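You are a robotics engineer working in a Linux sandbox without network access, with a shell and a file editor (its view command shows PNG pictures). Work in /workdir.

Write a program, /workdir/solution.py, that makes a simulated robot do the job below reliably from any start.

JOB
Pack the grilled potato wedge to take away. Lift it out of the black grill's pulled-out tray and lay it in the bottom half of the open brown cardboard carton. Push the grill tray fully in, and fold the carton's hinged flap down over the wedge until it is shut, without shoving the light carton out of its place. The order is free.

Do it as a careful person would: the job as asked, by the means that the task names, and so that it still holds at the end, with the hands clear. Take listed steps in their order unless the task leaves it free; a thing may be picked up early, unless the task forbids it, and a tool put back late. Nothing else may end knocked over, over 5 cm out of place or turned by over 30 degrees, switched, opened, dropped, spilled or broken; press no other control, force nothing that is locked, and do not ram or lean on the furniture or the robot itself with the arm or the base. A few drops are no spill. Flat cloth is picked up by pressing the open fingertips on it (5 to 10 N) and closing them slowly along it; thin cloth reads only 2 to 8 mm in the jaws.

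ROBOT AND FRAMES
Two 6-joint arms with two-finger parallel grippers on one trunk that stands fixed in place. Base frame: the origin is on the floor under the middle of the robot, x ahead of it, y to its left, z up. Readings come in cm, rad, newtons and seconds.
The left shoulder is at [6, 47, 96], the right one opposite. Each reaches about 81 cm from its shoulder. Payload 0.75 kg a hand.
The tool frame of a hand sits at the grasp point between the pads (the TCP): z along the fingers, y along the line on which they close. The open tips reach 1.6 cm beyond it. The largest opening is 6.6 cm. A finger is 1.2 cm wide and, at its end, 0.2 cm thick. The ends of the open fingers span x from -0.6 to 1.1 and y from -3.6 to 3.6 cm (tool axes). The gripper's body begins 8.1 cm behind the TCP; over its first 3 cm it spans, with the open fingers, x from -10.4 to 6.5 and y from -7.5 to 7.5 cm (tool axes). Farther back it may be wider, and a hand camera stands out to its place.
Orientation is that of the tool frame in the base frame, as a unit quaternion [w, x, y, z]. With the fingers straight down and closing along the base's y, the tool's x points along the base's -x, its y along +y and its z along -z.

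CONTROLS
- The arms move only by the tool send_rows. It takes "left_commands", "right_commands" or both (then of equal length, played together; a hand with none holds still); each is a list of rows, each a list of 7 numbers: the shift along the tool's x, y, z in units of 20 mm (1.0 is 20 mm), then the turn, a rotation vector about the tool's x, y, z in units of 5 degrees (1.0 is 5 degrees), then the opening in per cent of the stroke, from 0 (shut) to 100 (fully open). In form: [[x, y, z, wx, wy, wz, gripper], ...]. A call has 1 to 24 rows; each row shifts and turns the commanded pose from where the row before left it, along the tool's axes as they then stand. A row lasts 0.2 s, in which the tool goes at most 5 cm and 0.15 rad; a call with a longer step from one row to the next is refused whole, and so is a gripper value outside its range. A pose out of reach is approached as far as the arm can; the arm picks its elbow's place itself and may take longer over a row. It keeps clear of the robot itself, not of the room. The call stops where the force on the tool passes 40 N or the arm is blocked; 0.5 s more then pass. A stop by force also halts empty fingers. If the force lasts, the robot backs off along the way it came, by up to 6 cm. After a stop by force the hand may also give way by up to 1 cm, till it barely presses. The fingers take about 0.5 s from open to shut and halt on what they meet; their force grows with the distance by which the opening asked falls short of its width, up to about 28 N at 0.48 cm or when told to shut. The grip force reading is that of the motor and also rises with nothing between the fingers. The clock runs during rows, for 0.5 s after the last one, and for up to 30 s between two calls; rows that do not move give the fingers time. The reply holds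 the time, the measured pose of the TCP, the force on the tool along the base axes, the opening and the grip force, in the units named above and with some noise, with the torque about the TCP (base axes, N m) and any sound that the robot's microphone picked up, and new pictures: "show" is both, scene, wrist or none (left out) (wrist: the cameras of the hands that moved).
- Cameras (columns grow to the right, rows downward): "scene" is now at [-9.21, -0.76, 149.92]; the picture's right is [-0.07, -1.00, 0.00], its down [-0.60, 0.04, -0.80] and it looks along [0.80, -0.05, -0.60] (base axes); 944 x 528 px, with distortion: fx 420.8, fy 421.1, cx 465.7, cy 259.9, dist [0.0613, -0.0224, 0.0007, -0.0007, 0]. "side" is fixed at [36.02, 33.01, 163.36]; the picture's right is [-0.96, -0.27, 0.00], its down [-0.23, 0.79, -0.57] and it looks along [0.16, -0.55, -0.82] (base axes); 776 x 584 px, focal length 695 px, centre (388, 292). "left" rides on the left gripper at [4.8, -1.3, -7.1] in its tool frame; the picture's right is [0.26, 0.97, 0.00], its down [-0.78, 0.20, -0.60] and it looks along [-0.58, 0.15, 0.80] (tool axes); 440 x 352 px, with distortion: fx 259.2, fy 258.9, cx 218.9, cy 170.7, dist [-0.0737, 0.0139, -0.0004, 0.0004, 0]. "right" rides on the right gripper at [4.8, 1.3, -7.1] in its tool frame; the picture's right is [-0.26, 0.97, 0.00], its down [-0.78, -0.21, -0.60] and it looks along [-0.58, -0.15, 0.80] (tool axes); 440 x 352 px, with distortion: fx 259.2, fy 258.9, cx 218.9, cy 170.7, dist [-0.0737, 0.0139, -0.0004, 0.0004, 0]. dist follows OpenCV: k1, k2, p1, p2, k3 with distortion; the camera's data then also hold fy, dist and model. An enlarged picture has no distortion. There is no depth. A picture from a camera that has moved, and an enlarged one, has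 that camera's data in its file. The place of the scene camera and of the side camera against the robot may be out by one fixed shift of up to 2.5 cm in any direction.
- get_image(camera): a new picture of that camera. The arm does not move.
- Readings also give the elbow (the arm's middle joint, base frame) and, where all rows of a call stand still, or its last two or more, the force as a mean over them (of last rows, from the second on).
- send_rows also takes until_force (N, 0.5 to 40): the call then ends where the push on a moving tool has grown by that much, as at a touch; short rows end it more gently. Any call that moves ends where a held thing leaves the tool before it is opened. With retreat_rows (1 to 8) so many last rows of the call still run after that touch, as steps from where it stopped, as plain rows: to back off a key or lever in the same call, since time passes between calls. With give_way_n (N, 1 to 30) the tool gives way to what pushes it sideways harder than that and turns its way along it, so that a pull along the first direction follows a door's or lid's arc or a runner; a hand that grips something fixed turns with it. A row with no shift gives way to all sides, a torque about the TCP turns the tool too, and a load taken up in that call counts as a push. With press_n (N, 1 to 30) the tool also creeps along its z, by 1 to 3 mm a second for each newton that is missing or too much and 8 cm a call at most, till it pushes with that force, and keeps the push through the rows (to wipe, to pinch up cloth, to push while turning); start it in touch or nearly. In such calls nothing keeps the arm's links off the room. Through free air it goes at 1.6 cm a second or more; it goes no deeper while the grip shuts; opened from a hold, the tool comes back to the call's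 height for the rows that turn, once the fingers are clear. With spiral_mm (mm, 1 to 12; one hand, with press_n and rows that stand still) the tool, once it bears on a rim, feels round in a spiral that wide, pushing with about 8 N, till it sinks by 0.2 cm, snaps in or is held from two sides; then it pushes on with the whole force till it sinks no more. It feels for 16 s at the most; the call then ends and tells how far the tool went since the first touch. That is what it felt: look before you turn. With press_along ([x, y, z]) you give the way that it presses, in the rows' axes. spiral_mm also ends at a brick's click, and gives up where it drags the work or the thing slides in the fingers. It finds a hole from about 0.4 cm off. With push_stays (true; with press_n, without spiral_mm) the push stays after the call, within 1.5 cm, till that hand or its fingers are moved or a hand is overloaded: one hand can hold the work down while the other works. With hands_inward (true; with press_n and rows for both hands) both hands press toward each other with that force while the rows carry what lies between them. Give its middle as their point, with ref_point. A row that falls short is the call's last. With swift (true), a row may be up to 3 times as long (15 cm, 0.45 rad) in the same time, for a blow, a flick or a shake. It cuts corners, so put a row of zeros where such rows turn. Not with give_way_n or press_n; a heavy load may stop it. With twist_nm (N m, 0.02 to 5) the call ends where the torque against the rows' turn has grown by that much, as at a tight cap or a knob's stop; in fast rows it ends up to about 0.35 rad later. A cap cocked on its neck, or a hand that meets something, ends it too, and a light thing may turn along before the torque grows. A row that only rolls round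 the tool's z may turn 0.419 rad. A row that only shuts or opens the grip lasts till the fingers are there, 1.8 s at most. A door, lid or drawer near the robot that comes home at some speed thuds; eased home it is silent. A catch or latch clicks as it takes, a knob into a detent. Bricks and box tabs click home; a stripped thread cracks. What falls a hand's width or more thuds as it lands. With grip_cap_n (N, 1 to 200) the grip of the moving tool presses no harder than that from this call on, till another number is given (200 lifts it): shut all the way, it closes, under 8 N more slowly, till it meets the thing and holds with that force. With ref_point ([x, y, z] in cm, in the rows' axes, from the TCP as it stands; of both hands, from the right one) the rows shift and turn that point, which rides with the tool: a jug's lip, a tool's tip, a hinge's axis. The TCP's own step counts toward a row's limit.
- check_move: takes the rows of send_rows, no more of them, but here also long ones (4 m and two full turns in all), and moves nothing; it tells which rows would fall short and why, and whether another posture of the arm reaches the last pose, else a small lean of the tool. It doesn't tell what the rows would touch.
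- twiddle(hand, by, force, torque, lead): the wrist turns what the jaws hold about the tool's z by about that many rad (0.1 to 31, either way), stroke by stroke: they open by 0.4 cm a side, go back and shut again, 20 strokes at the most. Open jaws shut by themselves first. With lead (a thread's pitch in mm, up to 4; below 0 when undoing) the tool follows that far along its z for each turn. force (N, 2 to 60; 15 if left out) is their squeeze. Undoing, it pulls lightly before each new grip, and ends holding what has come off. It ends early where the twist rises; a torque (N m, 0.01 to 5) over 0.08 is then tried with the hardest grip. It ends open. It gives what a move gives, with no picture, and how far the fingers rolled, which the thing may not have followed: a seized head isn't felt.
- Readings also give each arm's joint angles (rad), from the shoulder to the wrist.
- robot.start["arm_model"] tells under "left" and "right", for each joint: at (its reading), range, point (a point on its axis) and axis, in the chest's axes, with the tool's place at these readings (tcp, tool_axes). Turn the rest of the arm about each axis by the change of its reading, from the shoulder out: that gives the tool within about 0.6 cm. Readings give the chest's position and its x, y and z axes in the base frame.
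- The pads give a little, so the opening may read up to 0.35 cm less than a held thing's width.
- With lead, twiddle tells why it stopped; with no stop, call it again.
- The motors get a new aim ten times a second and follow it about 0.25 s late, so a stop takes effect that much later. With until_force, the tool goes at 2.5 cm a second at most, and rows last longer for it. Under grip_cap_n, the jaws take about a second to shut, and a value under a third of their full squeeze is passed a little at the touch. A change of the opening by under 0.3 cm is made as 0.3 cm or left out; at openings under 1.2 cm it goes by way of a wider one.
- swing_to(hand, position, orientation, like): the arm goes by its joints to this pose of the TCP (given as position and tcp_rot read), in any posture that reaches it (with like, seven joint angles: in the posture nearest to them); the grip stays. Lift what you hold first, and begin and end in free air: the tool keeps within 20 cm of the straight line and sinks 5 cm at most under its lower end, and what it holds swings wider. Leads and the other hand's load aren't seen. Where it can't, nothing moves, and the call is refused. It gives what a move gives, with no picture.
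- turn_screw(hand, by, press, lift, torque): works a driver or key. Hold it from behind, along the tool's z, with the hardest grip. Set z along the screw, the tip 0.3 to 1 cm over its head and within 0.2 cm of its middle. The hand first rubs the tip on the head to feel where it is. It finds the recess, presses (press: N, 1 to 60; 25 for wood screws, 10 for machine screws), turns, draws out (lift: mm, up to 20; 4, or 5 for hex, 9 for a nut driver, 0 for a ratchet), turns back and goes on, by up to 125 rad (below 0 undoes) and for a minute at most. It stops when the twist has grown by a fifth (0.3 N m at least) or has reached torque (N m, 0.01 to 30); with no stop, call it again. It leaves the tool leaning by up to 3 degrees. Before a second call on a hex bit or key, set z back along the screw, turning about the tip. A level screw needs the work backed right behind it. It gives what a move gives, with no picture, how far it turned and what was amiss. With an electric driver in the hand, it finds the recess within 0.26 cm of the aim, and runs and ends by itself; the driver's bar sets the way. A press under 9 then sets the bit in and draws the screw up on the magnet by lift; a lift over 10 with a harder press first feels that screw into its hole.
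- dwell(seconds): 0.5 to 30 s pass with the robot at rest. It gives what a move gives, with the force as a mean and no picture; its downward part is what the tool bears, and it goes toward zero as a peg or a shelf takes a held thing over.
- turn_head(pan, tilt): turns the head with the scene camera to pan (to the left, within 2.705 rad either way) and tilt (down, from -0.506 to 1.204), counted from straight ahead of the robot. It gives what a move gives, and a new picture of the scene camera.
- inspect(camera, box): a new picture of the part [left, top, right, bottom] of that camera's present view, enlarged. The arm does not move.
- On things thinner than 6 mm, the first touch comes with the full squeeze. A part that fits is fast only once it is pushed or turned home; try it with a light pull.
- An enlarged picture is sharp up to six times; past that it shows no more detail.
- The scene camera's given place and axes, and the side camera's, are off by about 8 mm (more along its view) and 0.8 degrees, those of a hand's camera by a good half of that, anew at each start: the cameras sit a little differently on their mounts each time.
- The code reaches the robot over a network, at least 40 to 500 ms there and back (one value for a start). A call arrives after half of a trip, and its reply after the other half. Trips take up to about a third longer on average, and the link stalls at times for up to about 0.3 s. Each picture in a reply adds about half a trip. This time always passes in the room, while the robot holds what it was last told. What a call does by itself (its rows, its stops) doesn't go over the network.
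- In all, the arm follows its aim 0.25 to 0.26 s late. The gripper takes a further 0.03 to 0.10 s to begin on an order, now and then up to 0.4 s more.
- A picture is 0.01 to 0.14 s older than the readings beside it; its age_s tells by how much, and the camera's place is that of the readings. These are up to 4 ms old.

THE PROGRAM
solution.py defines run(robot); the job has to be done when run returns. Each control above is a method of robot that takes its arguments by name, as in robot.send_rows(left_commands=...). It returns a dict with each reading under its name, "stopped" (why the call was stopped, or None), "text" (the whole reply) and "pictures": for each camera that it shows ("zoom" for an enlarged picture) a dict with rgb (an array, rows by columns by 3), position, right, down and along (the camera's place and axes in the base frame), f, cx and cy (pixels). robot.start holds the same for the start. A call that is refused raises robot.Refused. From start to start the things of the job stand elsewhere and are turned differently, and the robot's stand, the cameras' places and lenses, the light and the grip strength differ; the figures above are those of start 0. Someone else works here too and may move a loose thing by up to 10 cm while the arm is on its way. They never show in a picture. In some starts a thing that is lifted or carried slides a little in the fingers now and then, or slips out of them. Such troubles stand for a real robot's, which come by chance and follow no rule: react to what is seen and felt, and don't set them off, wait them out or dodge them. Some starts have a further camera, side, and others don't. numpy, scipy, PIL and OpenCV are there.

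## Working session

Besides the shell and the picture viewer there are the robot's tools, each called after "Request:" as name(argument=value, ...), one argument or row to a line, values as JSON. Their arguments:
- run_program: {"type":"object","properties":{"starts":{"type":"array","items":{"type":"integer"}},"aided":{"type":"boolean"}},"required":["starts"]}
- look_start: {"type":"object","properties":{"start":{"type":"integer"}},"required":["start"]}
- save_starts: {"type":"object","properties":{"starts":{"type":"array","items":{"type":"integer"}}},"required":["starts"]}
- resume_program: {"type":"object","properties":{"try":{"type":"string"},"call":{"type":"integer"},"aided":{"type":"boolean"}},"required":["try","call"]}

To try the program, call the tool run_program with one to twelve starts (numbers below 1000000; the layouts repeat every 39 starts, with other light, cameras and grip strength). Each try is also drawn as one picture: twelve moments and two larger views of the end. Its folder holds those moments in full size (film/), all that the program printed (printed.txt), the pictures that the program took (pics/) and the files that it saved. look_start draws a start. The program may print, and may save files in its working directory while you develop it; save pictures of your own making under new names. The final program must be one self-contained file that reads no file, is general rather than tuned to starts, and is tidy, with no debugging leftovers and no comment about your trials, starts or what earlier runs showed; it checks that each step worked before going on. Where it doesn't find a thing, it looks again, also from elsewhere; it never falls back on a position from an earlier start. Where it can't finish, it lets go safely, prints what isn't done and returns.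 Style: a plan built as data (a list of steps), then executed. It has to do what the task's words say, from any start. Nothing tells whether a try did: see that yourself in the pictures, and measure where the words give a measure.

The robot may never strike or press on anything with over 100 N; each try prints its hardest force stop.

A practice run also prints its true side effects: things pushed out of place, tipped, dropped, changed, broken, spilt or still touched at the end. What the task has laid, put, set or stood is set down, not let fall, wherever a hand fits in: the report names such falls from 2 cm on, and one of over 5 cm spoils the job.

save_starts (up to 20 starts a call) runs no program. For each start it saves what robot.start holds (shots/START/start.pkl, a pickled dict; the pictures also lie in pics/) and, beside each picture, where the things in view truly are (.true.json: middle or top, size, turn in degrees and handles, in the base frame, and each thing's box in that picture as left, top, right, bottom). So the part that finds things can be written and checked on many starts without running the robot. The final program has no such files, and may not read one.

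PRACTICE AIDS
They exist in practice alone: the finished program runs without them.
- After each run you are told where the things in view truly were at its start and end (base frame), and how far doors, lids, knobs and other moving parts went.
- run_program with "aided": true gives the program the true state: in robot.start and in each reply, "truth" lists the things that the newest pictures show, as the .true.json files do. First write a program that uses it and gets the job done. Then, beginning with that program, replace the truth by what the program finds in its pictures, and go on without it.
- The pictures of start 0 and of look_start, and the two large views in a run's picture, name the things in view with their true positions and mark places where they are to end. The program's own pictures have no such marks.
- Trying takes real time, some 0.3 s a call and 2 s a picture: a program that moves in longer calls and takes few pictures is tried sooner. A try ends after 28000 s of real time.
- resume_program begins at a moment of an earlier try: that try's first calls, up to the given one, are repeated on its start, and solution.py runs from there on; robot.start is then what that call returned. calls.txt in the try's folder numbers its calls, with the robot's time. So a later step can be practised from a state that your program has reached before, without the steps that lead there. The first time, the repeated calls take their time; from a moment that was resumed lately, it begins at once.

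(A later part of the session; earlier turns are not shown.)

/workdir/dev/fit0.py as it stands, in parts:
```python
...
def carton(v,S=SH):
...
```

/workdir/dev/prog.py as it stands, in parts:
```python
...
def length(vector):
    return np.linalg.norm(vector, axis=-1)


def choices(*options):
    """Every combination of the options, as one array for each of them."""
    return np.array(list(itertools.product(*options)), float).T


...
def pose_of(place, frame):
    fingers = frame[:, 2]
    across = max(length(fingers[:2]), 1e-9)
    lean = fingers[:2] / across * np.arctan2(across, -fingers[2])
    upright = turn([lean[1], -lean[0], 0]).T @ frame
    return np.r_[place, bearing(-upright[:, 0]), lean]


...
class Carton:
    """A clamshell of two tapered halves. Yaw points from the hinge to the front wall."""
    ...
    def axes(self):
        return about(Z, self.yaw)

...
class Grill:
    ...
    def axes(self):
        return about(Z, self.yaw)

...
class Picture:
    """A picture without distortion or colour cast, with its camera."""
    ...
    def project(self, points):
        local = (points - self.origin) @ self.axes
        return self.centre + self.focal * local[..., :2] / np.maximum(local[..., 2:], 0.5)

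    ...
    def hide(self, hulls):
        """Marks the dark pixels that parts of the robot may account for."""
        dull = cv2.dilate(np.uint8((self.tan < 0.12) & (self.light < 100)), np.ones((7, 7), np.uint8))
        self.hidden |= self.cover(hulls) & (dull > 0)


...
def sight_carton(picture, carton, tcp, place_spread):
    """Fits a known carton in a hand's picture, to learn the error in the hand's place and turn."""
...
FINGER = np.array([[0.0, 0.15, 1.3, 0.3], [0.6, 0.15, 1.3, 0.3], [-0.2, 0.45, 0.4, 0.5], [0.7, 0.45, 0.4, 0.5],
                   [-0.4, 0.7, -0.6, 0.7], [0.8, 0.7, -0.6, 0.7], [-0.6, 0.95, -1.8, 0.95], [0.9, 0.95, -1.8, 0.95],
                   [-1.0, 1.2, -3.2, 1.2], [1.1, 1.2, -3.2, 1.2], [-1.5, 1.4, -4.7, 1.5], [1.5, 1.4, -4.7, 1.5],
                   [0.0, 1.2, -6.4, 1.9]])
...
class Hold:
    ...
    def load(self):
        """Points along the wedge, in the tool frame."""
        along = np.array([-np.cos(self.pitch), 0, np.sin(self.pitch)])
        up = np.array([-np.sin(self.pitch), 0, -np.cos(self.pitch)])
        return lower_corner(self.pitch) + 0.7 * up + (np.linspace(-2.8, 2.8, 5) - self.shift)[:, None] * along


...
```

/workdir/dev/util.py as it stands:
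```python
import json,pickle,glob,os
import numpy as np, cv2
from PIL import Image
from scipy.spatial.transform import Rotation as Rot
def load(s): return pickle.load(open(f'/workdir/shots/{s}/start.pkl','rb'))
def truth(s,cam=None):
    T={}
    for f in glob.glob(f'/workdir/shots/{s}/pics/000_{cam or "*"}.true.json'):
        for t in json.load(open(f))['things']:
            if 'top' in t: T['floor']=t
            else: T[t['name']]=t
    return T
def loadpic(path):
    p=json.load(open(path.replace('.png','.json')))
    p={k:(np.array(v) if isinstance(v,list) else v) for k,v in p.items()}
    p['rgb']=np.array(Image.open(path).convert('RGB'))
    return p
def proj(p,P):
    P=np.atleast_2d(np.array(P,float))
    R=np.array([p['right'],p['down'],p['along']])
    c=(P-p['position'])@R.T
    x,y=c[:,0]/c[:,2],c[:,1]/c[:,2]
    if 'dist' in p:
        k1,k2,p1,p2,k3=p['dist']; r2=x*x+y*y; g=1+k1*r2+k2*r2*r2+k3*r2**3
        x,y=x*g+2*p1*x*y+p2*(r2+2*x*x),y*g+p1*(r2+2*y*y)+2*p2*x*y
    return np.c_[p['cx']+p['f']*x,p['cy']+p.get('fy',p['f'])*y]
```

```bash
cd /workdir; sed -n '/== make_room/,$p' runs/021_start7/log.txt | grep -v "^    [a-z_]* \(None\|True\|False\)" | grep -v "carton_stays True" | cut -c1-200 | head -120
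```

```text
== make_room
  #20 inspect
  #21 27.3 r n1 [25.81 -8.03 94.67] F [1. 2. 7.] w 6.6 0.1  
> wedge_in Wedge([ 35.42 -20.68  80.13], -2.66, 3.64) [0.0s]
> plan_grasp (Move([ 34.12 -22.    81.89  -2.26   0.22   0.6 ], [-0.36 -0.44  0.83], 0.53, 9.69), Hold(-0.60, -0.21, 1.30)) [0.1s]
> plan_grasp (Move([ 35.95 -20.46  81.89  -3.06   0.58   0.26], [-0.56 -0.05  0.83], inf, inf), Hold(-0.60, -0.21, -1.30)) [0.0s]
> plan_catch (Move([ 34.65 -22.3   82.16   0.09  -0.03   0.35], [0. 0. 1.], 0.00, 2.81), Hold(0.00, 0.35, -1.50)) [0.9s]
  #22 29.4 r n2 [25.83 -8.07 94.61] F [-1. -0.  6.] w 6.6 0.1  
  #23 32.2 r n11 [ 34.74 -19.85  94.18] F [13. 10. -2.] w 6.6 0.0  
  #24 33.0 r n1 [ 34.67 -19.99  94.12] F [12.  9. -3.] w 6.6 0.1  
  #25 33.8 r n1 [ 34.85 -20.    94.48] F [ -1.  -0. -10.] w 6.6 0.1  
  #26 34.6 r n1 [ 34.85 -20.    94.53] F [ 1.  2. -9.] w 6.6 0.1  
> wedge_in Wedge([ 36.71 -23.19  80.13], -2.46, 6.87) [0.0s]
! approach Setback('the wedge lies otherwise than it first seemed')
PRINT find the wedge and make room round it: the wedge lies otherwise than it first seemed
== make_room
  #27 inspect
  #28 35.8 r n1 [ 34.88 -19.98  94.58] F [ 4.  3. -8.] w 6.6 0.1  
> wedge_in Wedge([ 36.71 -23.18  80.13], -2.46, 6.87) [0.0s]
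> plan_grasp (Move([ 36.42 -23.85  81.89  -2.46   0.33   0.54], [-0.44 -0.36  0.83], 0.15, 2.23), Hold(-0.60, -0.21, 0.00)) [0.2s]
== has_room
> plan_grasp (Move([ 36.42 -23.85  81.89  -2.46   0.33   0.54], [-0.44 -0.36  0.83], 0.15, 2.23), Hold(-0.60, -0.21, 0.00)) [0.1s]
== pick_up_wedge
> plan_grasp (Move([ 36.69 -23.76  82.21   0.49   0.17   0.33], [-0.26 -0.14  0.96], 0.24, 2.98), Hold(0.30, 0.21, -0.70)) [0.2s]
  #29 42.1 r n2 [ 34.99 -19.92  94.8 ] F [ 4.  2. -6.] w 6.6 0.0  
  #30 43.7 r n5 [ 33.86 -22.98  93.93] F [15.  9. -1.] w 6.6 0.1  
  #31 44.5 r n1 [ 33.83 -23.01  93.91] F [14.  7. -1.] w 6.6 0.0  
> wedge_in Wedge([ 37.01 -23.27  80.13], -2.46, 7.07) [0.0s]
  #32 45.8 r n2 [ 33.81 -23.05  93.89] F [14.  6. -1.] w 2.69 0.0  
  #33 46.7 r n2 [ 34.5  -22.86  92.61] F [1. 2. 8.] w 2.69 0.1  
  #34 48.0 r n3 [ 34.96 -22.56  90.4 ] F [-2. -0.  6.] w 2.69 0.1  
  #35 48.9 r n2 [ 35.75 -22.33  88.84] F [-12.  -6.   2.] w 2.69 0.0  
  #36 49.7 r n1 [ 35.78 -22.3   88.84] F [-12.  -6.   3.] w 2.69 0.1  
> wedge_in Wedge([ 36.67 -23.27  80.13], -2.47, 7.12) [0.0s]
  #37 50.8 r n2 [ 35.88 -22.06  87.48] F [ 3. -0.  8.] w 2.69 0.0  
  #38 51.8 r n2 [ 36.04 -21.85  86.2 ] F [-11.  -8.   4.] w 2.69 0.1  
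  #39 52.6 r n1 [ 36.08 -21.83  86.2 ] F [-11.  -9.   3.] w 2.69 0.0  
> wedge_in Wedge([ 36.59 -23.18  80.13], -2.48, 7.37) [0.0s]
> approach Move([ 36.56 -23.76  82.21   0.49   0.17   0.33], [-0.26 -0.14  0.96], 0.24, 2.98) [0.2s]
  #40 53.6 r n2 [ 36.71 -21.47  84.57] F [-12.  -9.   7.] w 2.69 0.1   wedge.centre=[35.9, -20.8, 82.7]  tray.now=16.96
  #41 54.4 r n1 [ 36.86 -21.42  84.53] F [ 8.  0. 16.] w 2.69 0.0   wedge.centre=[36.0, -20.8, 82.7]  tray.now=16.86
  #42 55.2 r n1 [ 36.87 -21.44  84.52] F [-2. -2. 14.] w 2.67 0.0    tray.now=16.85
  #43 56.0 r n1 [ 36.92 -21.38  84.56] F [ 1. -3. 19.] w 2.69 0.0    tray.now=16.79
  #44 56.8 r n1 [ 37.01 -21.39  84.54] F [-0. -5. 21.] w 2.69 0.1   wedge.centre=[36.1, -20.8, 82.7]  tray.now=16.69
  #45 57.6 r n1 [ 37.14 -21.39  84.55] F [-1. -7. 22.] w 2.69 0.0   wedge.centre=[36.2, -20.8, 82.7]  tray.now=16.59
  #46 58.3 r n1 [ 37.16 -21.36  84.61] F [-2.  0. -1.] w 2.67 0.0   wedge.centre=[36.3, -20.8, 82.7]  tray.now=16.58
> feel -0.12 [0.0s]
PRINT lift the wedge out: the fingertips did not come to rest beside the wedge
  #47 60.1 r n6 [ 36.63 -22.41  92.17] F [ -1.   2. -12.] w 2.69 0.1   wedge.centre=[36.2, -20.8, 82.7]  tray.now=16.62
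== make_room
  #48 inspect
  #49 61.3 r n1 [ 36.66 -22.43  92.26] F [ -0.   1. -11.] w 2.69 0.1  
> wedge_in Wedge([ 37.34 -23.16  80.13], -2.44, 6.63) [0.0s]
> plan_grasp (Move([ 36.52 -24.29  81.89  -2.44   0.32   0.55], [-0.43 -0.37  0.83], 0.28, 3.39), Hold(-0.60, -0.21, 0.70)) [0.2s]
== has_room
> plan_grasp (Move([ 36.52 -24.29  81.89  -2.44   0.32   0.55], [-0.43 -0.37  0.83], 0.28, 3.39), Hold(-0.60, -0.21, 0.70)) [0.1s]
== pick_up_wedge
> plan_grasp (Move([ 37.28 -23.84  82.21   0.31   0.22   0.29], [-0.28 -0.09  0.96], 0.11, 3.83), Hold(0.30, 0.21, -0.70)) [0.1s]
  #50 66.9 r n2 [ 36.83 -22.45  92.48] F [ 5.  2. -7.] w 6.6 0.0  
  #51 68.0 r n2 [ 34.15 -22.59  93.75] F [14.  8. -1.] w 6.6 0.0  
  #52 68.7 r n1 [ 34.3  -22.45  94.15] F [ -2.   0. -10.] w 6.6 0.0  
  #53 69.5 r n1 [ 34.33 -22.43  94.2 ] F [ -2.  -0. -10.] w 6.6 0.1  
> wedge_in Wedge([ 37.22 -23.2   80.13], -2.45, 7.05) [0.0s]
  #54 70.8 r n2 [ 34.39 -22.44  94.26] F [-0.  2. -8.] w 2.69 0.1  
  #55 71.9 r n2 [ 34.94 -22.4   92.65] F [0. 1. 7.] w 2.69 0.1  
  #56 73.0 r n3 [ 35.18 -22.27  90.5 ] F [-2. -2.  6.] w 2.69 0.0  
  #57 74.1 r n2 [ 35.86 -21.87  88.64] F [2. 2. 8.] w 2.69 0.0  
  #58 74.9 r n1 [ 35.93 -21.88  88.65] F [3. 2. 9.] w 2.69 0.0  
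> wedge_in Wedge([ 37.02 -23.21  80.13], -2.47, 7.24) [0.0s]
  #59 76.0 r n2 [ 36.09 -21.79  87.5 ] F [3. 2. 8.] w 2.69 0.1  
  #60 77.0 r n2 [ 36.24 -21.87  86.01] F [ 0. -1.  7.] w 2.69 0.0  
  #61 77.7 r n1 [ 36.25 -21.88  85.99] F [ 1. -1.  7.] w 2.69 0.1  
> wedge_in Wedge([ 36.83 -23.29  80.13], -2.53, 7.02) [0.0s]
> approach Move([ 36.78 -23.97  82.21   0.31   0.22   0.29], [-0.28 -0.09  0.96], 0.11, 3.83) [0.2s]
  #62 78.8 r n2 [ 36.99 -21.44  84.65] F [-12.  -6.   5.] w 2.69 0.1  
  #63 79.6 r n1 [ 37.1  -21.46  84.61] F [7. 4. 8.] w 2.65 0.2  
  #64 80.6 r n1 [ 37.06 -21.5   84.59] F [5. 6. 9.] w 2.65 0.0    tray.now=16.68
  #65 81.4 r n1 [ 36.87 -21.49  84.62] F [12.  9.  1.] w 2.65 0.0   wedge.centre=[36.0, -20.8, 82.7]  tray.now=16.86
  #66 82.2 r n1 [ 36.81 -21.53  84.6 ] F [ 8.  4. 11.] w 2.6 0.1   wedge.centre=[35.9, -20.8, 82.7]  tray.now=16.93
  #67 82.9 r n1 [ 36.81 -21.52  84.59] F [ 6.  5. 15.] w 2.6 0.0  
  #68 83.7 r n1 [ 36.94 -21.5   84.58] F [ 5.  2. 17.] w 2.62 0.1   wedge.centre=[36.0, -20.8, 82.7]  tray.now=16.81
  #69 84.5 r n1 [ 37.   -21.52  84.57] F [ 4.  1. 20.] w 2.65 0.1   wedge.centre=[36.1, -20.8, 82.7]  tray.now=16.72
  #70 85.3 r n1 [ 37.1  -21.54  84.58] F [-0. -2. 22.] w 2.65 0.1   wedge.centre=[36.2, -20.8, 82.7]  tray.now=16.63
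  #71 86.1 r n1 [ 37.15 -21.52  84.62] F [-3. -2.  5.] w 2.67 0.2   wedge.centre=[36.3, -20.8, 82.7]  tray.now=16.58
> feel -0.15 [0.0s]
PRINT lift the wedge out: the fingertips did not come to rest beside the wedge
  #72 87.9 r n6 [ 37.   -21.6   92.15] F [ -0.   1. -12.] w 2.69 0.0   wedge.centre=[36.2, -20.8, 82.7]  tray.now=16.59
== make_room
  #73 inspect
  #74 89.0 r n1 [ 37.04 -21.58  92.25] F [  1.   1. -12.] w 2.69 0.0  
> wedge_in Wedge([ 37.32 -22.97  80.13], -2.41, 6.38) [0.0s]
> plan_grasp (Move([ 36.61 -23.95  81.98   3.68   0.28   0.41], [-0.37 -0.22  0.9 ], 0.02, 3.75), Hold(-0.45, -0.21, 0.70)) [0.2s]
== has_room
> plan_grasp (Move([ 36.61 -23.95  81.98   3.68   0.28   0.41], [-0.37 -0.22  0.9 ], 0.02, 3.75), Hold(-0.45, -0.21, 0.70)) [0.2s]
== pick_up_wedge
> plan_grasp (Move([ 37.29 -23.65  82.21   0.34   0.21   0.3 ], [-0.28 -0.1   0.96], 0.18, 4.03), Hold(0.30, 0.21, -0.70)) [0.2s]
  #75 96.1 r n2 [ 37.14 -21.51  92.53] F [ 2.  0. -8.] w 6.6 0.1  
  #76 97.1 r n2 [ 34.39 -22.42  93.8 ] F [14.  8. -3.] w 6.6 0.1  
  #77 97.9 r n1 [ 34.28 -22.45  93.76] F [13.  9. -3.] w 6.6 0.1  
> wedge_in Wedge([ 37.26 -23.22  80.13], -2.46, 7.10) [0.0s]
  #78 99.2 r n2 [ 34.11 -22.5   93.71] F [ 6.  5. -6.] w 2.69 0.1  
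  #79 100.2 r n2 [ 34.73 -22.38  92.36] F [2. 3. 7.] w 2.69 0.0  
  #80 101.5 r n3 [ 35.28 -22.22  90.62] F [2. 1. 8.] w 2.69 0.0  
  #81 102.7 r n3 [ 35.64 -22.16  88.6 ] F [-2. -1.  6.] w 2.69 0.0  
  #82 103.4 r n1 [ 35.66 -22.17  88.56] F [-1. -0.  7.] w 2.69 0.0  
> wedge_in Wedge([ 37.04 -23.21  80.13], -2.48, 7.15) [0.0s]
  #83 104.5 r n2 [ 36.07 -22.03  87.48] F [3. 2. 8.] w 2.69 0.1  
  #84 105.5 r n2 [ 36.35 -21.83  86.13] F [3. 1. 7.] w 2.69 0.0  
  #85 106.3 r n1 [ 36.34 -21.84  86.08] F [2. 2. 7.] w 2.69 0.1  
> wedge_in Wedge([ 36.97 -23.26  80.13], -2.51, 7.22) [0.0s]
> approach Move([ 36.94 -23.94  82.21   0.34   0.21   0.3 ], [-0.28 -0.1   0.96], 0.18, 4.03) [0.2s]
  #86 107.3 r n2 [ 37.18 -21.5   84.61] F [-12.  -7.   7.] w 2.69 0.1   wedge.centre=[36.4, -20.8, 82.7]  tray.now=16.47
  #87 108.2 r n1 [ 37.26 -21.47  84.59] F [ 6.  2. 12.] w 2.67 0.1    tray.now=16.42
  #88 109.0 r n1 [ 37.25 -21.51  84.58] F [7. 6. 8.] w 2.6 0.1    tray.now=16.47
  #89 109.8 r n1 [ 36.99 -21.5   84.53] F [2. 4. 7.] w 2.58 0.1   wedge.centre=[36.1, -20.8, 82.7]  tray.now=16.74
  #90 110.8 r n1 [ 37.09 -21.5   84.58] F [ 6.  5. 13.] w 2.6 0.0   wedge.centre=[36.2, -20.8, 82.7]  tray.now=16.63
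  #91 111.6 r n1 [ 37.09 -21.49  84.58] F [ 4.  4. 18.] w 2.62 0.1    tray.now=16.62
  #92 112.4 r n1 [ 37.16 -21.52  84.57] F [ 4.  4. 18.] w 2.62 0.2   wedge.centre=[36.3, -20.8, 82.7]  tray.now=16.52
  #93 113.2 r n1 [ 37.28 -21.5   84.56] F [ 1.  1. 20.] w 2.62 0.0   wedge.centre=[36.4, -20.8, 82.7]  tray.now=16.41
  #94 114.0 r n1 [ 37.32 -21.51  84.64] F [-5. -5.  4.] w 2.67 0.1   wedge.centre=[36.5, -20.8, 82.7]  tray.now=16.35
```

View /workdir/runs/021_start7/film.png

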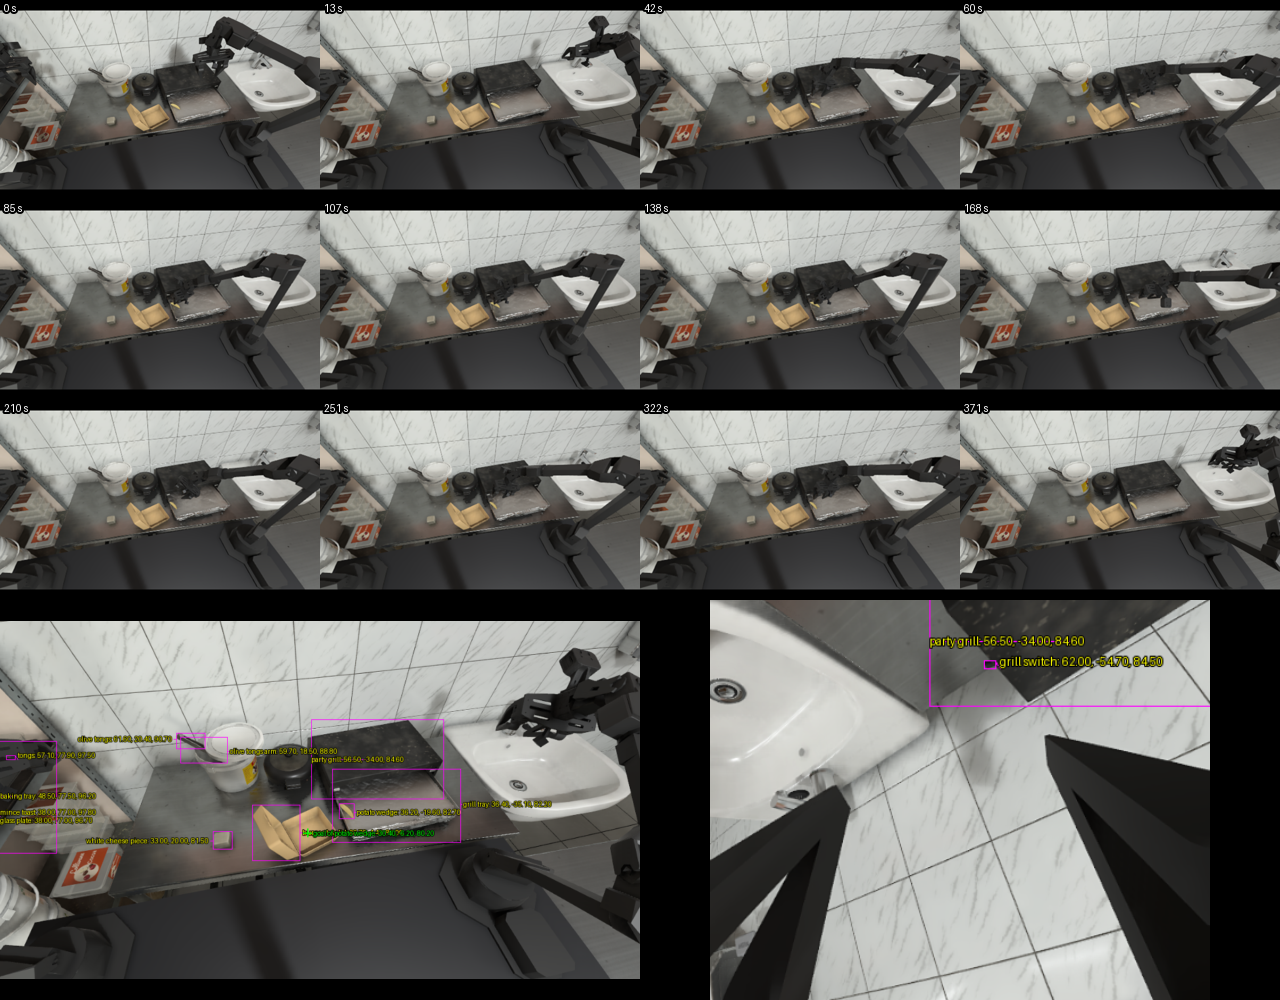

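```bash
cd /workdir; sed -n '/== survey/,/== surveyed/p' runs/021_start7/log.txt | cut -c1-200; for s in 2 3 4 5 8; do grep -h "sight_carton\|> feel" runs/021_start$s/log.txt | head -3 | cut -c1-140 | tr '\n' ' '; grep -h "plan_carry" runs/021_start$s/log.txt | sed 's/.*offset/offset/' | head -1;  done; grep -h "PRINT\|> approach\|! approach\|wedge_in\|> feel" runs/021_start7/log.txt | sed -n '26,200p' | cut -c1-110; ls runs/021_start7/pics/*right.png | tr '\n' ' ' | sed 's#runs/021_start7/pics/##g'
```

```text
== survey
  #7 turn_head
  #8 inspect
> search_carton CartonFit(Carton([28.84 -7.78 78.13], 5.04, 1.92), [ 0. -0. -0.], 0.96, 0.94) [1.2s]
  #9 turn_head
> locate_grill (Grill([ 42.26 -36.44  78.13], 0.07, 0.00), 0.73) [0.4s]
  #10 inspect
> locate_grill (Grill([ 42.24 -36.44  78.13], 0.07, 0.00), 0.84) [0.1s]
> tray_travel (16.80, 0.23) [0.0s]
  #11 14.6 r n2 [ 34.75 -54.44 115.26] F [ 1. -3.  3.] w 6.6 0.1  
> plan_view [ 21.48  -7.33 105.9    1.14   0.     0.  ] [0.0s]
  #12 17.0 r n9 [ 30.12 -37.16 112.58] F [ -6.  -6. -11.] w 6.6 0.0  
  #13 19.2 r n8 [ 25.69 -22.2  108.99] F [ -5. -11. -11.] w 6.6 0.0  
  #14 21.4 r n8 [ 21.5   -7.34 105.85] F [ -6. -18. -11.] w 6.6 0.1  
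  #15 inspect
> carton_stays True [0.2s]
  #16 22.5 r n1 [ 21.47  -7.26 105.91] F [ -6. -18. -10.] w 6.6 0.0  
> sight_carton CartonFit(Carton([28.91 -5.44 79.57], 5.05, 1.92), [-0.1  -0.   -0.05], 0.77, 0.95) [0.4s]
  #17 inspect
> carton_stays True [0.3s]
> plan_view [ 25.55 -10.35  93.41   1.07   0.     0.  ] [0.0s]
  #18 25.3 r n7 [25.84 -8.01 94.79] F [1. 2. 8.] w 6.6 0.0  
  #19 26.1 r n1 [25.81 -8.01 94.72] F [0. 2. 7.] w 6.6 0.0  
> wedge_on_floor True [0.0s]
    survey None carton Carton([28.79 -7.75 78.31], 5.04, 1.92) grill Grill([ 42.24 -36.44  78.13], 0.07, 16.80)
== surveyed
> sight_carton CartonFit(Carton([41.07  4.08 79.97], -0.02, 1.93), [-0.02  0.03  0.03], 0.82, 0.94) [0.3s] > feel 1.09 [0.0s] > feel 1.25 [0.0s] offset [ 1.67  0.48 -0.18]
> sight_carton CartonFit(Carton([31.83  6.41 79.61], 4.97, 1.92), [ 0.02  0.09 -0.04], 0.70, 0.97) [0.3s] > feel 0.34 [0.0s] > feel 0.73 [0.0s] offset [ 1.83  0.88 -0.91]
> sight_carton CartonFit(Carton([36.1  -3.15 79.83], 0.57, 1.93), [-0.01 -0.01 -0.02], 0.81, 0.96) [0.3s] > feel 0.86 [0.0s] > feel 0.88 [0.0s] offset [ 0.64  2.86 -0.78]
> sight_carton CartonFit(Carton([34.25 -7.95 79.69], 5.12, 1.93), [ 0.02 -0.02 -0.04], 0.87, 0.94) [0.2s] > feel 0.66 [0.0s] > feel 0.37 [0.0s] offset [0.15 0.39 0.36]
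> sight_carton CartonFit(Carton([35.82 -3.24 79.83], 4.61, 1.93), [-0.03 -0.05  0.08], 0.81, 0.94) [0.4s] > feel 1.04 [0.0s] > feel 0.91 [0.0s] offset [-2.18 -0.51 -1.21]
> wedge_in Wedge([ 37.58 -22.94  80.13], -2.40, 6.37) [0.0s]
> wedge_in Wedge([ 38.11 -23.76  80.13], -2.48, 7.38) [0.0s]
> wedge_in Wedge([ 37.62 -23.91  80.13], -2.49, 7.29) [0.0s]
> wedge_in Wedge([ 37.42 -23.91  80.13], -2.50, 7.50) [0.0s]
> approach Move([ 37.2  -24.63  82.24   0.54   0.28   0.41], [-0.37 -0.22  0.9 ], 0.32, 4.88) [0.2s]
> feel 0.02 [0.0s]
PRINT lift the wedge out: the fingertips did not come to rest beside the wedge
> wedge_in Wedge([ 38.32 -23.79  80.13], -2.49, 7.54) [0.0s]
> wedge_in Wedge([ 37.84 -20.07  80.13], 3.13, 4.51) [0.0s]
! approach Setback('the wedge lies otherwise than it first seemed')
PRINT lift the wedge out: the wedge lies otherwise than it first seemed
> wedge_in Wedge([ 37.64 -23.72  80.13], -2.43, 6.80) [0.0s]
> wedge_in Wedge([ 38.42 -24.02  80.13], -2.48, 7.19) [0.0s]
> wedge_in Wedge([ 37.86 -24.05  80.13], -2.49, 7.17) [0.0s]
> wedge_in Wedge([ 37.64 -24.08  80.13], -2.51, 7.34) [0.0s]
> approach Move([ 37.39 -24.8   82.24   0.51   0.29   0.4 ], [-0.38 -0.21  0.9 ], 0.20, 4.26) [0.3s]
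> feel 0.02 [0.0s]
PRINT lift the wedge out: the fingertips did not come to rest beside the wedge
> wedge_in Wedge([ 37.22 -22.44  80.13], 0.49, 6.93) [0.0s]
> wedge_in Wedge([ 36.05 -20.8   80.13], 0.54, 6.51) [0.0s]
! approach Setback('the wedge lies otherwise than it first seemed')
PRINT lift the wedge out: the wedge lies otherwise than it first seemed
> wedge_in Wedge([ 36.04 -20.78  80.13], 0.53, 6.51) [0.0s]
> wedge_in Wedge([ 37.31 -21.79  80.13], -2.66, 6.84) [0.0s]
! approach Setback('the wedge lies otherwise than it first seemed')
PRINT find the wedge and make room round it: the wedge lies otherwise than it first seemed
> wedge_in Wedge([ 37.32 -21.77  80.13], -2.66, 6.87) [0.0s]
> wedge_in Wedge([ 37.05 -21.65  80.13], 0.47, 7.23) [0.0s]
! approach Setback('the wedge lies otherwise than it first seemed')
PRINT lift the wedge out: the wedge lies otherwise than it first seemed
> wedge_in None [0.0s]
> wedge_in Wedge([ 34.14 -20.94  80.13], -2.71, 6.66) [0.0s]
> wedge_in Wedge([ 36.85 -21.16  80.13], -2.65, 6.84) [0.0s]
! approach Setback('the wedge lies otherwise than it first seemed')
PRINT lift the wedge out: the wedge lies otherwise than it first seemed
> wedge_in Wedge([ 36.82 -21.16  80.13], -2.66, 6.82) [0.0s]
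> wedge_in Wedge([ 37.45 -21.68  80.13], -2.66, 7.58) [0.0s]
> wedge_in None [0.0s]
! approach Setback('the wedge is no longer where it was seen')
PRINT lift the wedge out: the wedge is no longer where it was seen
> wedge_in Wedge([ 37.34 -21.92  80.13], -2.67, 7.02) [0.0s]
> wedge_in None [0.0s]
! approach Setback('the wedge is no longer where it was seen')
PRINT lift the wedge out: the wedge is no longer where it was seen
> wedge_in None [0.0s]
> wedge_in Wedge([ 34.15 -20.93  80.13], -2.71, 6.65) [0.0s]
> wedge_in Wedge([ 36.82 -21.13  80.13], -2.66, 6.83) [0.0s]
! approach Setback('the wedge lies otherwise than it first seemed')
PRINT lift the wedge out: the wedge lies otherwise than it first seemed
> wedge_in Wedge([ 36.81 -21.16  80.13], -2.66, 6.80) [0.0s]
> wedge_in Wedge([ 37.39 -21.79  80.13], -2.66, 7.40) [0.0s]
> wedge_in None [0.0s]
! approach Setback('the wedge is no longer where it was seen')
PRINT lift the wedge out: the wedge is no longer where it was seen
> wedge_in None [0.0s]
> wedge_in Wedge([ 34.13 -20.94  80.13], -2.71, 6.64) [0.0s]
> wedge_in Wedge([ 36.83 -21.12  80.13], -2.67, 6.88) [0.0s]
! approach Setback('the wedge lies otherwise than it first seemed')
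PRINT lift the wedge out: the wedge lies otherwise than it first seemed
PRINT let go and take the hands clear: its check failed
PRINT let go and take the hands clear: its check failed
PRINT let go and take the hands clear: its check failed
PRINT Not done: lift the wedge out; lay the wedge in the carton; push the tray in; fold the flap shut; take th
000_right.png 003_right.png 018_right.png 022_right.png 024_right.png 030_right.png 032_right.png 036_right.png 042_right.png 045_right.png 057_right.png 062_right.png 068_right.png 071_right.png 086_right.png 090_right.png 096_right.png 099_right.png 113_right.png 117_right.png 122_right.png 126_right.png 137_right.png 146_right.png 148_right.png 154_right.png 161_right.png 168_right.png 180_right.png 188_right.png 190_right.png 197_right.png 199_right.png 206_right.png 208_right.png 216_right.png 218_right.png 225_right.png 233_right.png 237_right.png 243_right.png 245_right.png 253_right.png 255_right.png 262_right.png 270_right.png 273_right.png 281_right.png 
```

```bash
cd /workdir; cat runs/021_start7/pics/018_right.json; echo; sed -n 1,40p dev/world.py; ls runs/021_start7/*.pkl; grep -n "018\|^1[5-9] " runs/021_start7/calls.txt | cut -c1-300
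```

```text
{"position": [18.27, -11.04, 112.94], "right": [-0.772, 0.6355, -0.0059], "down": [0.5079, 0.6225, 0.5954], "along": [0.3821, 0.4567, -0.8034], "f": 259.2, "cx": 218.9, "cy": 170.7, "fy": 258.9, "dist": [-0.0737, 0.0139, -0.0004, 0.0004, 0], "model": "radial", "age_s": 0.025}
"""offline jobs built from the truth of saved starts"""
import sys;sys.path.insert(0,'/workdir/dev')
from util import *
import prog
from prog import *
np.set_printoptions(precision=2,suppress=True,linewidth=200)
class Fake:
    def __init__(s,start):s.start=start
def world(s):
    T=truth(s);job=Job(Fake(load(s)));job.table=80.0
    job.carton=Carton(np.array(T['floor']['top'])-0.2*Z,np.radians(T['floor']['yaw']-90),np.radians(110.2))
    g=np.array(T['party grill']['centre']) if 'party grill' in T else np.array(T['grill tray']['centre'])+[21.3,1.2,0];job.grill=Grill(np.r_[g[:2]+[-12.4,-0.87],80],np.radians(4),17.0)
    w=T.get('potato wedge')
    wedge=w and Wedge(np.r_[w['centre'][:2],82.0],np.radians(w['yaw']),6.8)
    return job,wedge
if __name__=='__main__':
    for s in range(20):
        job,w=world(s);c=job.carton
        print(s,c.base[:2],round(np.degrees(wrap(c.yaw))),'flap mid',(c.hinge+c.flap_axes@[6.7,0,1.7])[:2],'grill',job.grill.front[:2],'wedge',w and (job.grill.local(w.foot)[:2],round(np.degrees(w.yaw))))
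runs/021_start7/floor_019.pkl
15:15 21.4 s inspect
16:16 22.5 s send_rows
17:17 23.0 s inspect
18:18 25.3 s send_rows
19:19 26.1 s send_rows
```

```bash
cd /workdir; cat > dev/t_sight.py <<'EOF'
import sys,glob,json,re;sys.path.insert(0,'/workdir/dev')
from prog import *
from PIL import Image
np.set_printoptions(precision=2,suppress=True,linewidth=200)
def load_pic(path):
    d=json.load(open(path[:-4]+'.json'));d['rgb']=np.array(Image.open(path).convert('RGB'));return Picture(d)
class A(Arm):
    def __init__(s):pass
def views(run):
    log=open(run+'/log.txt').read()
    top=eval(re.search(r'floor.top=(\[.*?\])',log)[1]);yaw=float(re.search(r'floor.yaw=(\S+)',log)[1])
    true=Carton(np.array(top)-0.2*Z,np.radians(yaw-90),np.radians(110.2))
    mount=np.array([float(v) for v in re.search(r'finger_offset \(\[(.*?)\]',log)[1].split()])
    w=np.array([float(v) for v in re.search(r'search_carton CartonFit\(Carton\(\[(.*?)\]',log)[1].split()])
    p0=load_pic(run+'/pics/000_right.png')
    out=[]
    ax=np.array([[-0.26,0.97,0],[-0.78,-0.21,-0.60],[-0.58,-0.15,0.80]]).T;u,_,v=np.linalg.svd(ax);ax=u@v
    for f in sorted(glob.glob(run+'/pics/*_right.png')):
        p=load_pic(f);F=p.axes@ax.T;tcp=p.origin-F@[4.8,1.3,-7.1];p.origin=p.origin+F@mount
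        px=p.project(true.middle)
        if not(110<px[0]<330 and 60<px[1]<290) or length(p.origin-true.middle)>45:continue
        fingers=np.r_[FINGER+[0,3.3,0,0],(FINGER+[0,3.3,0,0])*[1,-1,1,1]]
        ball=choices(*[(-1,0,1)]*3).T;ball=ball[length(ball)>0];ball/=length(ball)[:,None]
        p.hide([tcp+F@c[:3]+ball*(c[3]+.4) for c in fingers])
        out.append((f,p,tcp,F))
    return true,w,out
if __name__=='__main__':
  for run in sys.argv[1:]:
    true,w,vs=views(run);print(run,'world-true',w-true.base)
    for f,p,tcp,F in vs:
        for sp in (2.5,0.6):
            fit=sight_carton(p,true,tcp,sp)
            print('  ',f[-13:-10],sp,'d %.0f'%length(p.origin-true.base),'yaw %.1f'%pose_of(tcp,F)[3],'err',true.base-fit.carton.base,'twist',np.degrees(fit.twist).round(1),'%.2f %.2f'%(fit.matched,fit.overlap),end=' |')
        print()
EOF
python3 dev/t_sight.py runs/021_start{2,3,4,5,7,8} runs/020_start{0,1,6,9,12}
```

```text
runs/021_start2 world-true [ 1.16  1.28 -0.1 ]
   022 2.5 d 38 yaw 1.0 err [ 0.59 -0.86  0.03] twist [-1.1  1.7  1.7] 0.82 0.94 |   022 0.6 d 38 yaw 1.0 err [ 0.58 -0.84  0.03] twist [-1.1  1.7  1.6] 0.82 0.94 |
   029 2.5 d 23 yaw 1.7 err [ 0.31 -0.59  0.31] twist [-1.7  2.   1.7] 0.58 0.94 |   029 0.6 d 23 yaw 1.7 err [ 0.3  -0.58  0.31] twist [-1.7  2.   1.7] 0.58 0.94 |
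   031 2.5 d 23 yaw 1.7 err [ 0.3  -0.59  0.3 ] twist [-1.6  2.   1.7] 0.59 0.94 |   031 0.6 d 23 yaw 1.7 err [ 0.29 -0.59  0.3 ] twist [-1.6  2.   1.7] 0.59 0.94 |
   122 2.5 d 24 yaw 1.7 err [ 0.32 -0.41  0.33] twist [-1.7  2.3  1.7] 0.57 0.94 |   122 0.6 d 24 yaw 1.7 err [ 0.32 -0.41  0.33] twist [-1.7  2.2  1.7] 0.57 0.94 |
runs/021_start3 world-true [ 1.98  1.45 -1.31]
   019 2.5 d 32 yaw 1.2 err [-0.19 -0.51  0.4 ] twist [ 1.3  5.1 -2.9] 0.70 0.97 |   019 0.6 d 32 yaw 1.2 err [-0.18 -0.5   0.41] twist [ 1.2  5.1 -2.9] 0.70 0.97 |
   026 2.5 d 24 yaw 1.2 err [-0.13 -0.57  0.31] twist [ 1.8  4.6 -3.8] 0.60 0.96 |   026 0.6 d 24 yaw 1.2 err [-0.13 -0.57  0.31] twist [ 1.8  4.6 -3.8] 0.60 0.96 |
   028 2.5 d 24 yaw 1.2 err [-0.14 -0.6   0.24] twist [ 2.1  4.5 -3.7] 0.58 0.96 |   028 0.6 d 24 yaw 1.2 err [-0.14 -0.61  0.23] twist [ 2.1  4.5 -3.7] 0.58 0.96 |
   080 2.5 d 24 yaw 1.2 err [-0.14 -0.6   0.28] twist [ 2.   4.7 -3.8] 0.58 0.97 |   080 0.6 d 24 yaw 1.2 err [-0.14 -0.6   0.28] twist [ 2.   4.7 -3.8] 0.58 0.97 |
runs/021_start4 world-true [ 0.47  3.14 -1.03]
   019 2.5 d 36 yaw 1.0 err [ 0.19 -0.09  0.19] twist [-0.8 -0.2 -2. ] 0.82 0.96 |   019 0.6 d 36 yaw 1.0 err [ 0.19 -0.09  0.18] twist [-0.8 -0.2 -2. ] 0.82 0.96 |
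runs/021_start5 world-true [ 0.46 -1.03  0.15]
   020 2.5 d 38 yaw 1.1 err [-0.31  1.32  0.31] twist [ 1.4 -1.1 -1.6] 0.86 0.94 |   020 0.6 d 38 yaw 1.1 err [-0.3   1.28  0.31] twist [ 1.5 -1.1 -1.6] 0.86 0.94 |
   024 2.5 d 25 yaw 1.0 err [-0.34  0.87  0.23] twist [ 2.1 -1.7 -1.4] 0.47 0.93 |   024 0.6 d 25 yaw 1.0 err [-0.33  0.86  0.23] twist [ 2.1 -1.7 -1.4] 0.47 0.93 |
   026 2.5 d 25 yaw 1.0 err [-0.33  0.85  0.22] twist [ 2.1 -1.7 -1.4] 0.48 0.92 |   026 0.6 d 25 yaw 1.0 err [-0.33  0.84  0.22] twist [ 2.2 -1.7 -1.4] 0.47 0.92 |
   076 2.5 d 25 yaw 1.0 err [-0.34  0.86  0.26] twist [ 2.  -1.7 -1.4] 0.47 0.93 |   076 0.6 d 25 yaw 1.0 err [-0.34  0.85  0.25] twist [ 2.1 -1.7 -1.4] 0.47 0.93 |
runs/021_start7 world-true [-1.56 -1.58 -1.87]
   018 2.5 d 35 yaw 1.1 err [ 1.46 -0.72  0.44] twist [-5.9 -0.1 -2.9] 0.77 0.95 |   018 0.6 d 35 yaw 1.1 err [ 1.45 -0.69  0.44] twist [-6.  -0.1 -2.9] 0.77 0.95 |
   022 2.5 d 23 yaw 1.1 err [ 0.97 -1.04  0.2 ] twist [-5.2  0.4 -1.5] 0.47 0.95 |   022 0.6 d 23 yaw 1.1 err [ 0.97 -1.04  0.2 ] twist [-5.2  0.4 -1.5] 0.47 0.95 |
   024 2.5 d 23 yaw 1.1 err [ 0.96 -1.07  0.17] twist [-5.1  0.4 -1.5] 0.46 0.95 |   024 0.6 d 23 yaw 1.1 err [ 0.96 -1.06  0.17] twist [-5.1  0.4 -1.5] 0.46 0.95 |
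runs/021_start8 world-true [-2.42 -1.04 -1.38]
   018 2.5 d 35 yaw 1.1 err [0.26 0.41 0.13] twist [-1.5 -2.8  4.1] 0.81 0.94 |   018 0.6 d 35 yaw 1.1 err [0.23 0.37 0.1 ] twist [-1.4 -2.9  4.1] 0.81 0.94 |
   023 2.5 d 24 yaw 0.9 err [0.23 0.26 0.13] twist [-1.3 -2.1  4.8] 0.49 0.96 |   023 0.6 d 24 yaw 0.9 err [0.21 0.25 0.12] twist [-1.2 -2.2  4.8] 0.49 0.96 |
   025 2.5 d 24 yaw 0.9 err [0.22 0.26 0.11] twist [-1.3 -2.1  4.8] 0.49 0.96 |   025 0.6 d 24 yaw 0.9 err [0.21 0.24 0.1 ] twist [-1.2 -2.2  4.8] 0.50 0.96 |
   088 2.5 d 24 yaw 0.9 err [-0.07 -0.22  0.1 ] twist [-1.  -1.9  4.6] 0.53 0.96 |   088 0.6 d 24 yaw 0.9 err [-0.06 -0.22  0.1 ] twist [-1.  -1.9  4.6] 0.53 0.96 |
runs/020_start0 world-true [-0.25 -1.08 -2.7 ]
   022 2.5 d 31 yaw 0.8 err [-0.55  1.2   0.51] twist [-1.3 -6.5  4.9] 0.74 0.96 |   022 0.6 d 31 yaw 0.8 err [-0.54  1.18  0.5 ] twist [-1.3 -6.5  5. ] 0.74 0.96 |
   024 2.5 d 31 yaw 0.8 err [-0.56  1.19  0.5 ] twist [-1.3 -6.5  5. ] 0.75 0.96 |   024 0.6 d 31 yaw 0.8 err [-0.56  1.17  0.48] twist [-1.2 -6.5  5. ] 0.75 0.96 |
runs/020_start1 world-true [0.97 0.72 0.63]
   018 2.5 d 39 yaw 1.0 err [ 0.12  0.05 -0.03] twist [-0.6 -1.7  0.6] 0.86 0.95 |   018 0.6 d 39 yaw 1.0 err [ 0.12  0.04 -0.03] twist [-0.6 -1.7  0.6] 0.86 0.95 |
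   020 2.5 d 39 yaw 1.0 err [ 0.12  0.01 -0.01] twist [-0.5 -1.7  0.6] 0.86 0.95 |   020 0.6 d 39 yaw 1.0 err [ 0.12  0.01 -0.01] twist [-0.5 -1.7  0.6] 0.86 0.95 |
runs/020_start6 world-true [ 1.29 -0.69 -1.84]
   020 2.5 d 37 yaw 0.9 err [ 0.53 -0.32 -0.02] twist [-2.9 -1.6  2.3] 0.77 0.95 |   020 0.6 d 37 yaw 0.9 err [ 0.51 -0.32 -0.02] twist [-2.9 -1.7  2.3] 0.77 0.95 |
   022 2.5 d 37 yaw 0.9 err [ 0.51 -0.33 -0.02] twist [-2.9 -1.7  2.3] 0.78 0.95 |   022 0.6 d 37 yaw 0.9 err [ 0.5  -0.32 -0.02] twist [-3.  -1.7  2.3] 0.78 0.95 |
   076 2.5 d 19 yaw -0.6 err [ 0.39 -0.07  0.16] twist [-2.5 -2.   2.4] 0.37 0.85 |   076 0.6 d 19 yaw -0.6 err [ 0.39 -0.07  0.16] twist [-2.5 -2.   2.4] 0.37 0.85 |
runs/020_start9 world-true [-0.53  2.01 -1.  ]
   021 2.5 d 38 yaw 1.1 err [-0.14  0.47  0.41] twist [ 1.2 -0.8 -4.2] 1.00 0.95 |   021 0.6 d 38 yaw 1.1 err [-0.14  0.46  0.41] twist [ 1.2 -0.8 -4.2] 1.00 0.95 |
   023 2.5 d 38 yaw 1.1 err [-0.14  0.46  0.41] twist [ 1.2 -0.8 -4.2] 1.00 0.95 |   023 0.6 d 38 yaw 1.1 err [-0.14  0.46  0.41] twist [ 1.2 -0.7 -4.2] 1.00 0.95 |
runs/020_start12 world-true [-1.9  -1.95 -1.44]
   018 2.5 d 35 yaw 1.0 err [-0.07 -0.52  0.  ] twist [-0.4  0.9 -1.3] 0.68 0.93 |   018 0.6 d 35 yaw 1.0 err [-0.05 -0.5   0.02] twist [-0.4  1.  -1.3] 0.68 0.93 |
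   020 2.5 d 35 yaw 1.0 err [-0.08 -0.52 -0.01] twist [-0.3  0.9 -1.4] 0.67 0.94 |   020 0.6 d 35 yaw 1.0 err [-0.06 -0.5   0.  ] twist [-0.4  1.  -1.4] 0.66 0.94 |
   132 2.5 d 18 yaw 0.8 err [ 0.31 -0.71  0.14] twist [-0.8  1.  -1.6] 0.35 0.84 |   132 0.6 d 18 yaw 0.8 err [ 0.31 -0.7   0.14] twist [-0.8  1.  -1.6] 0.35 0.84 |
```

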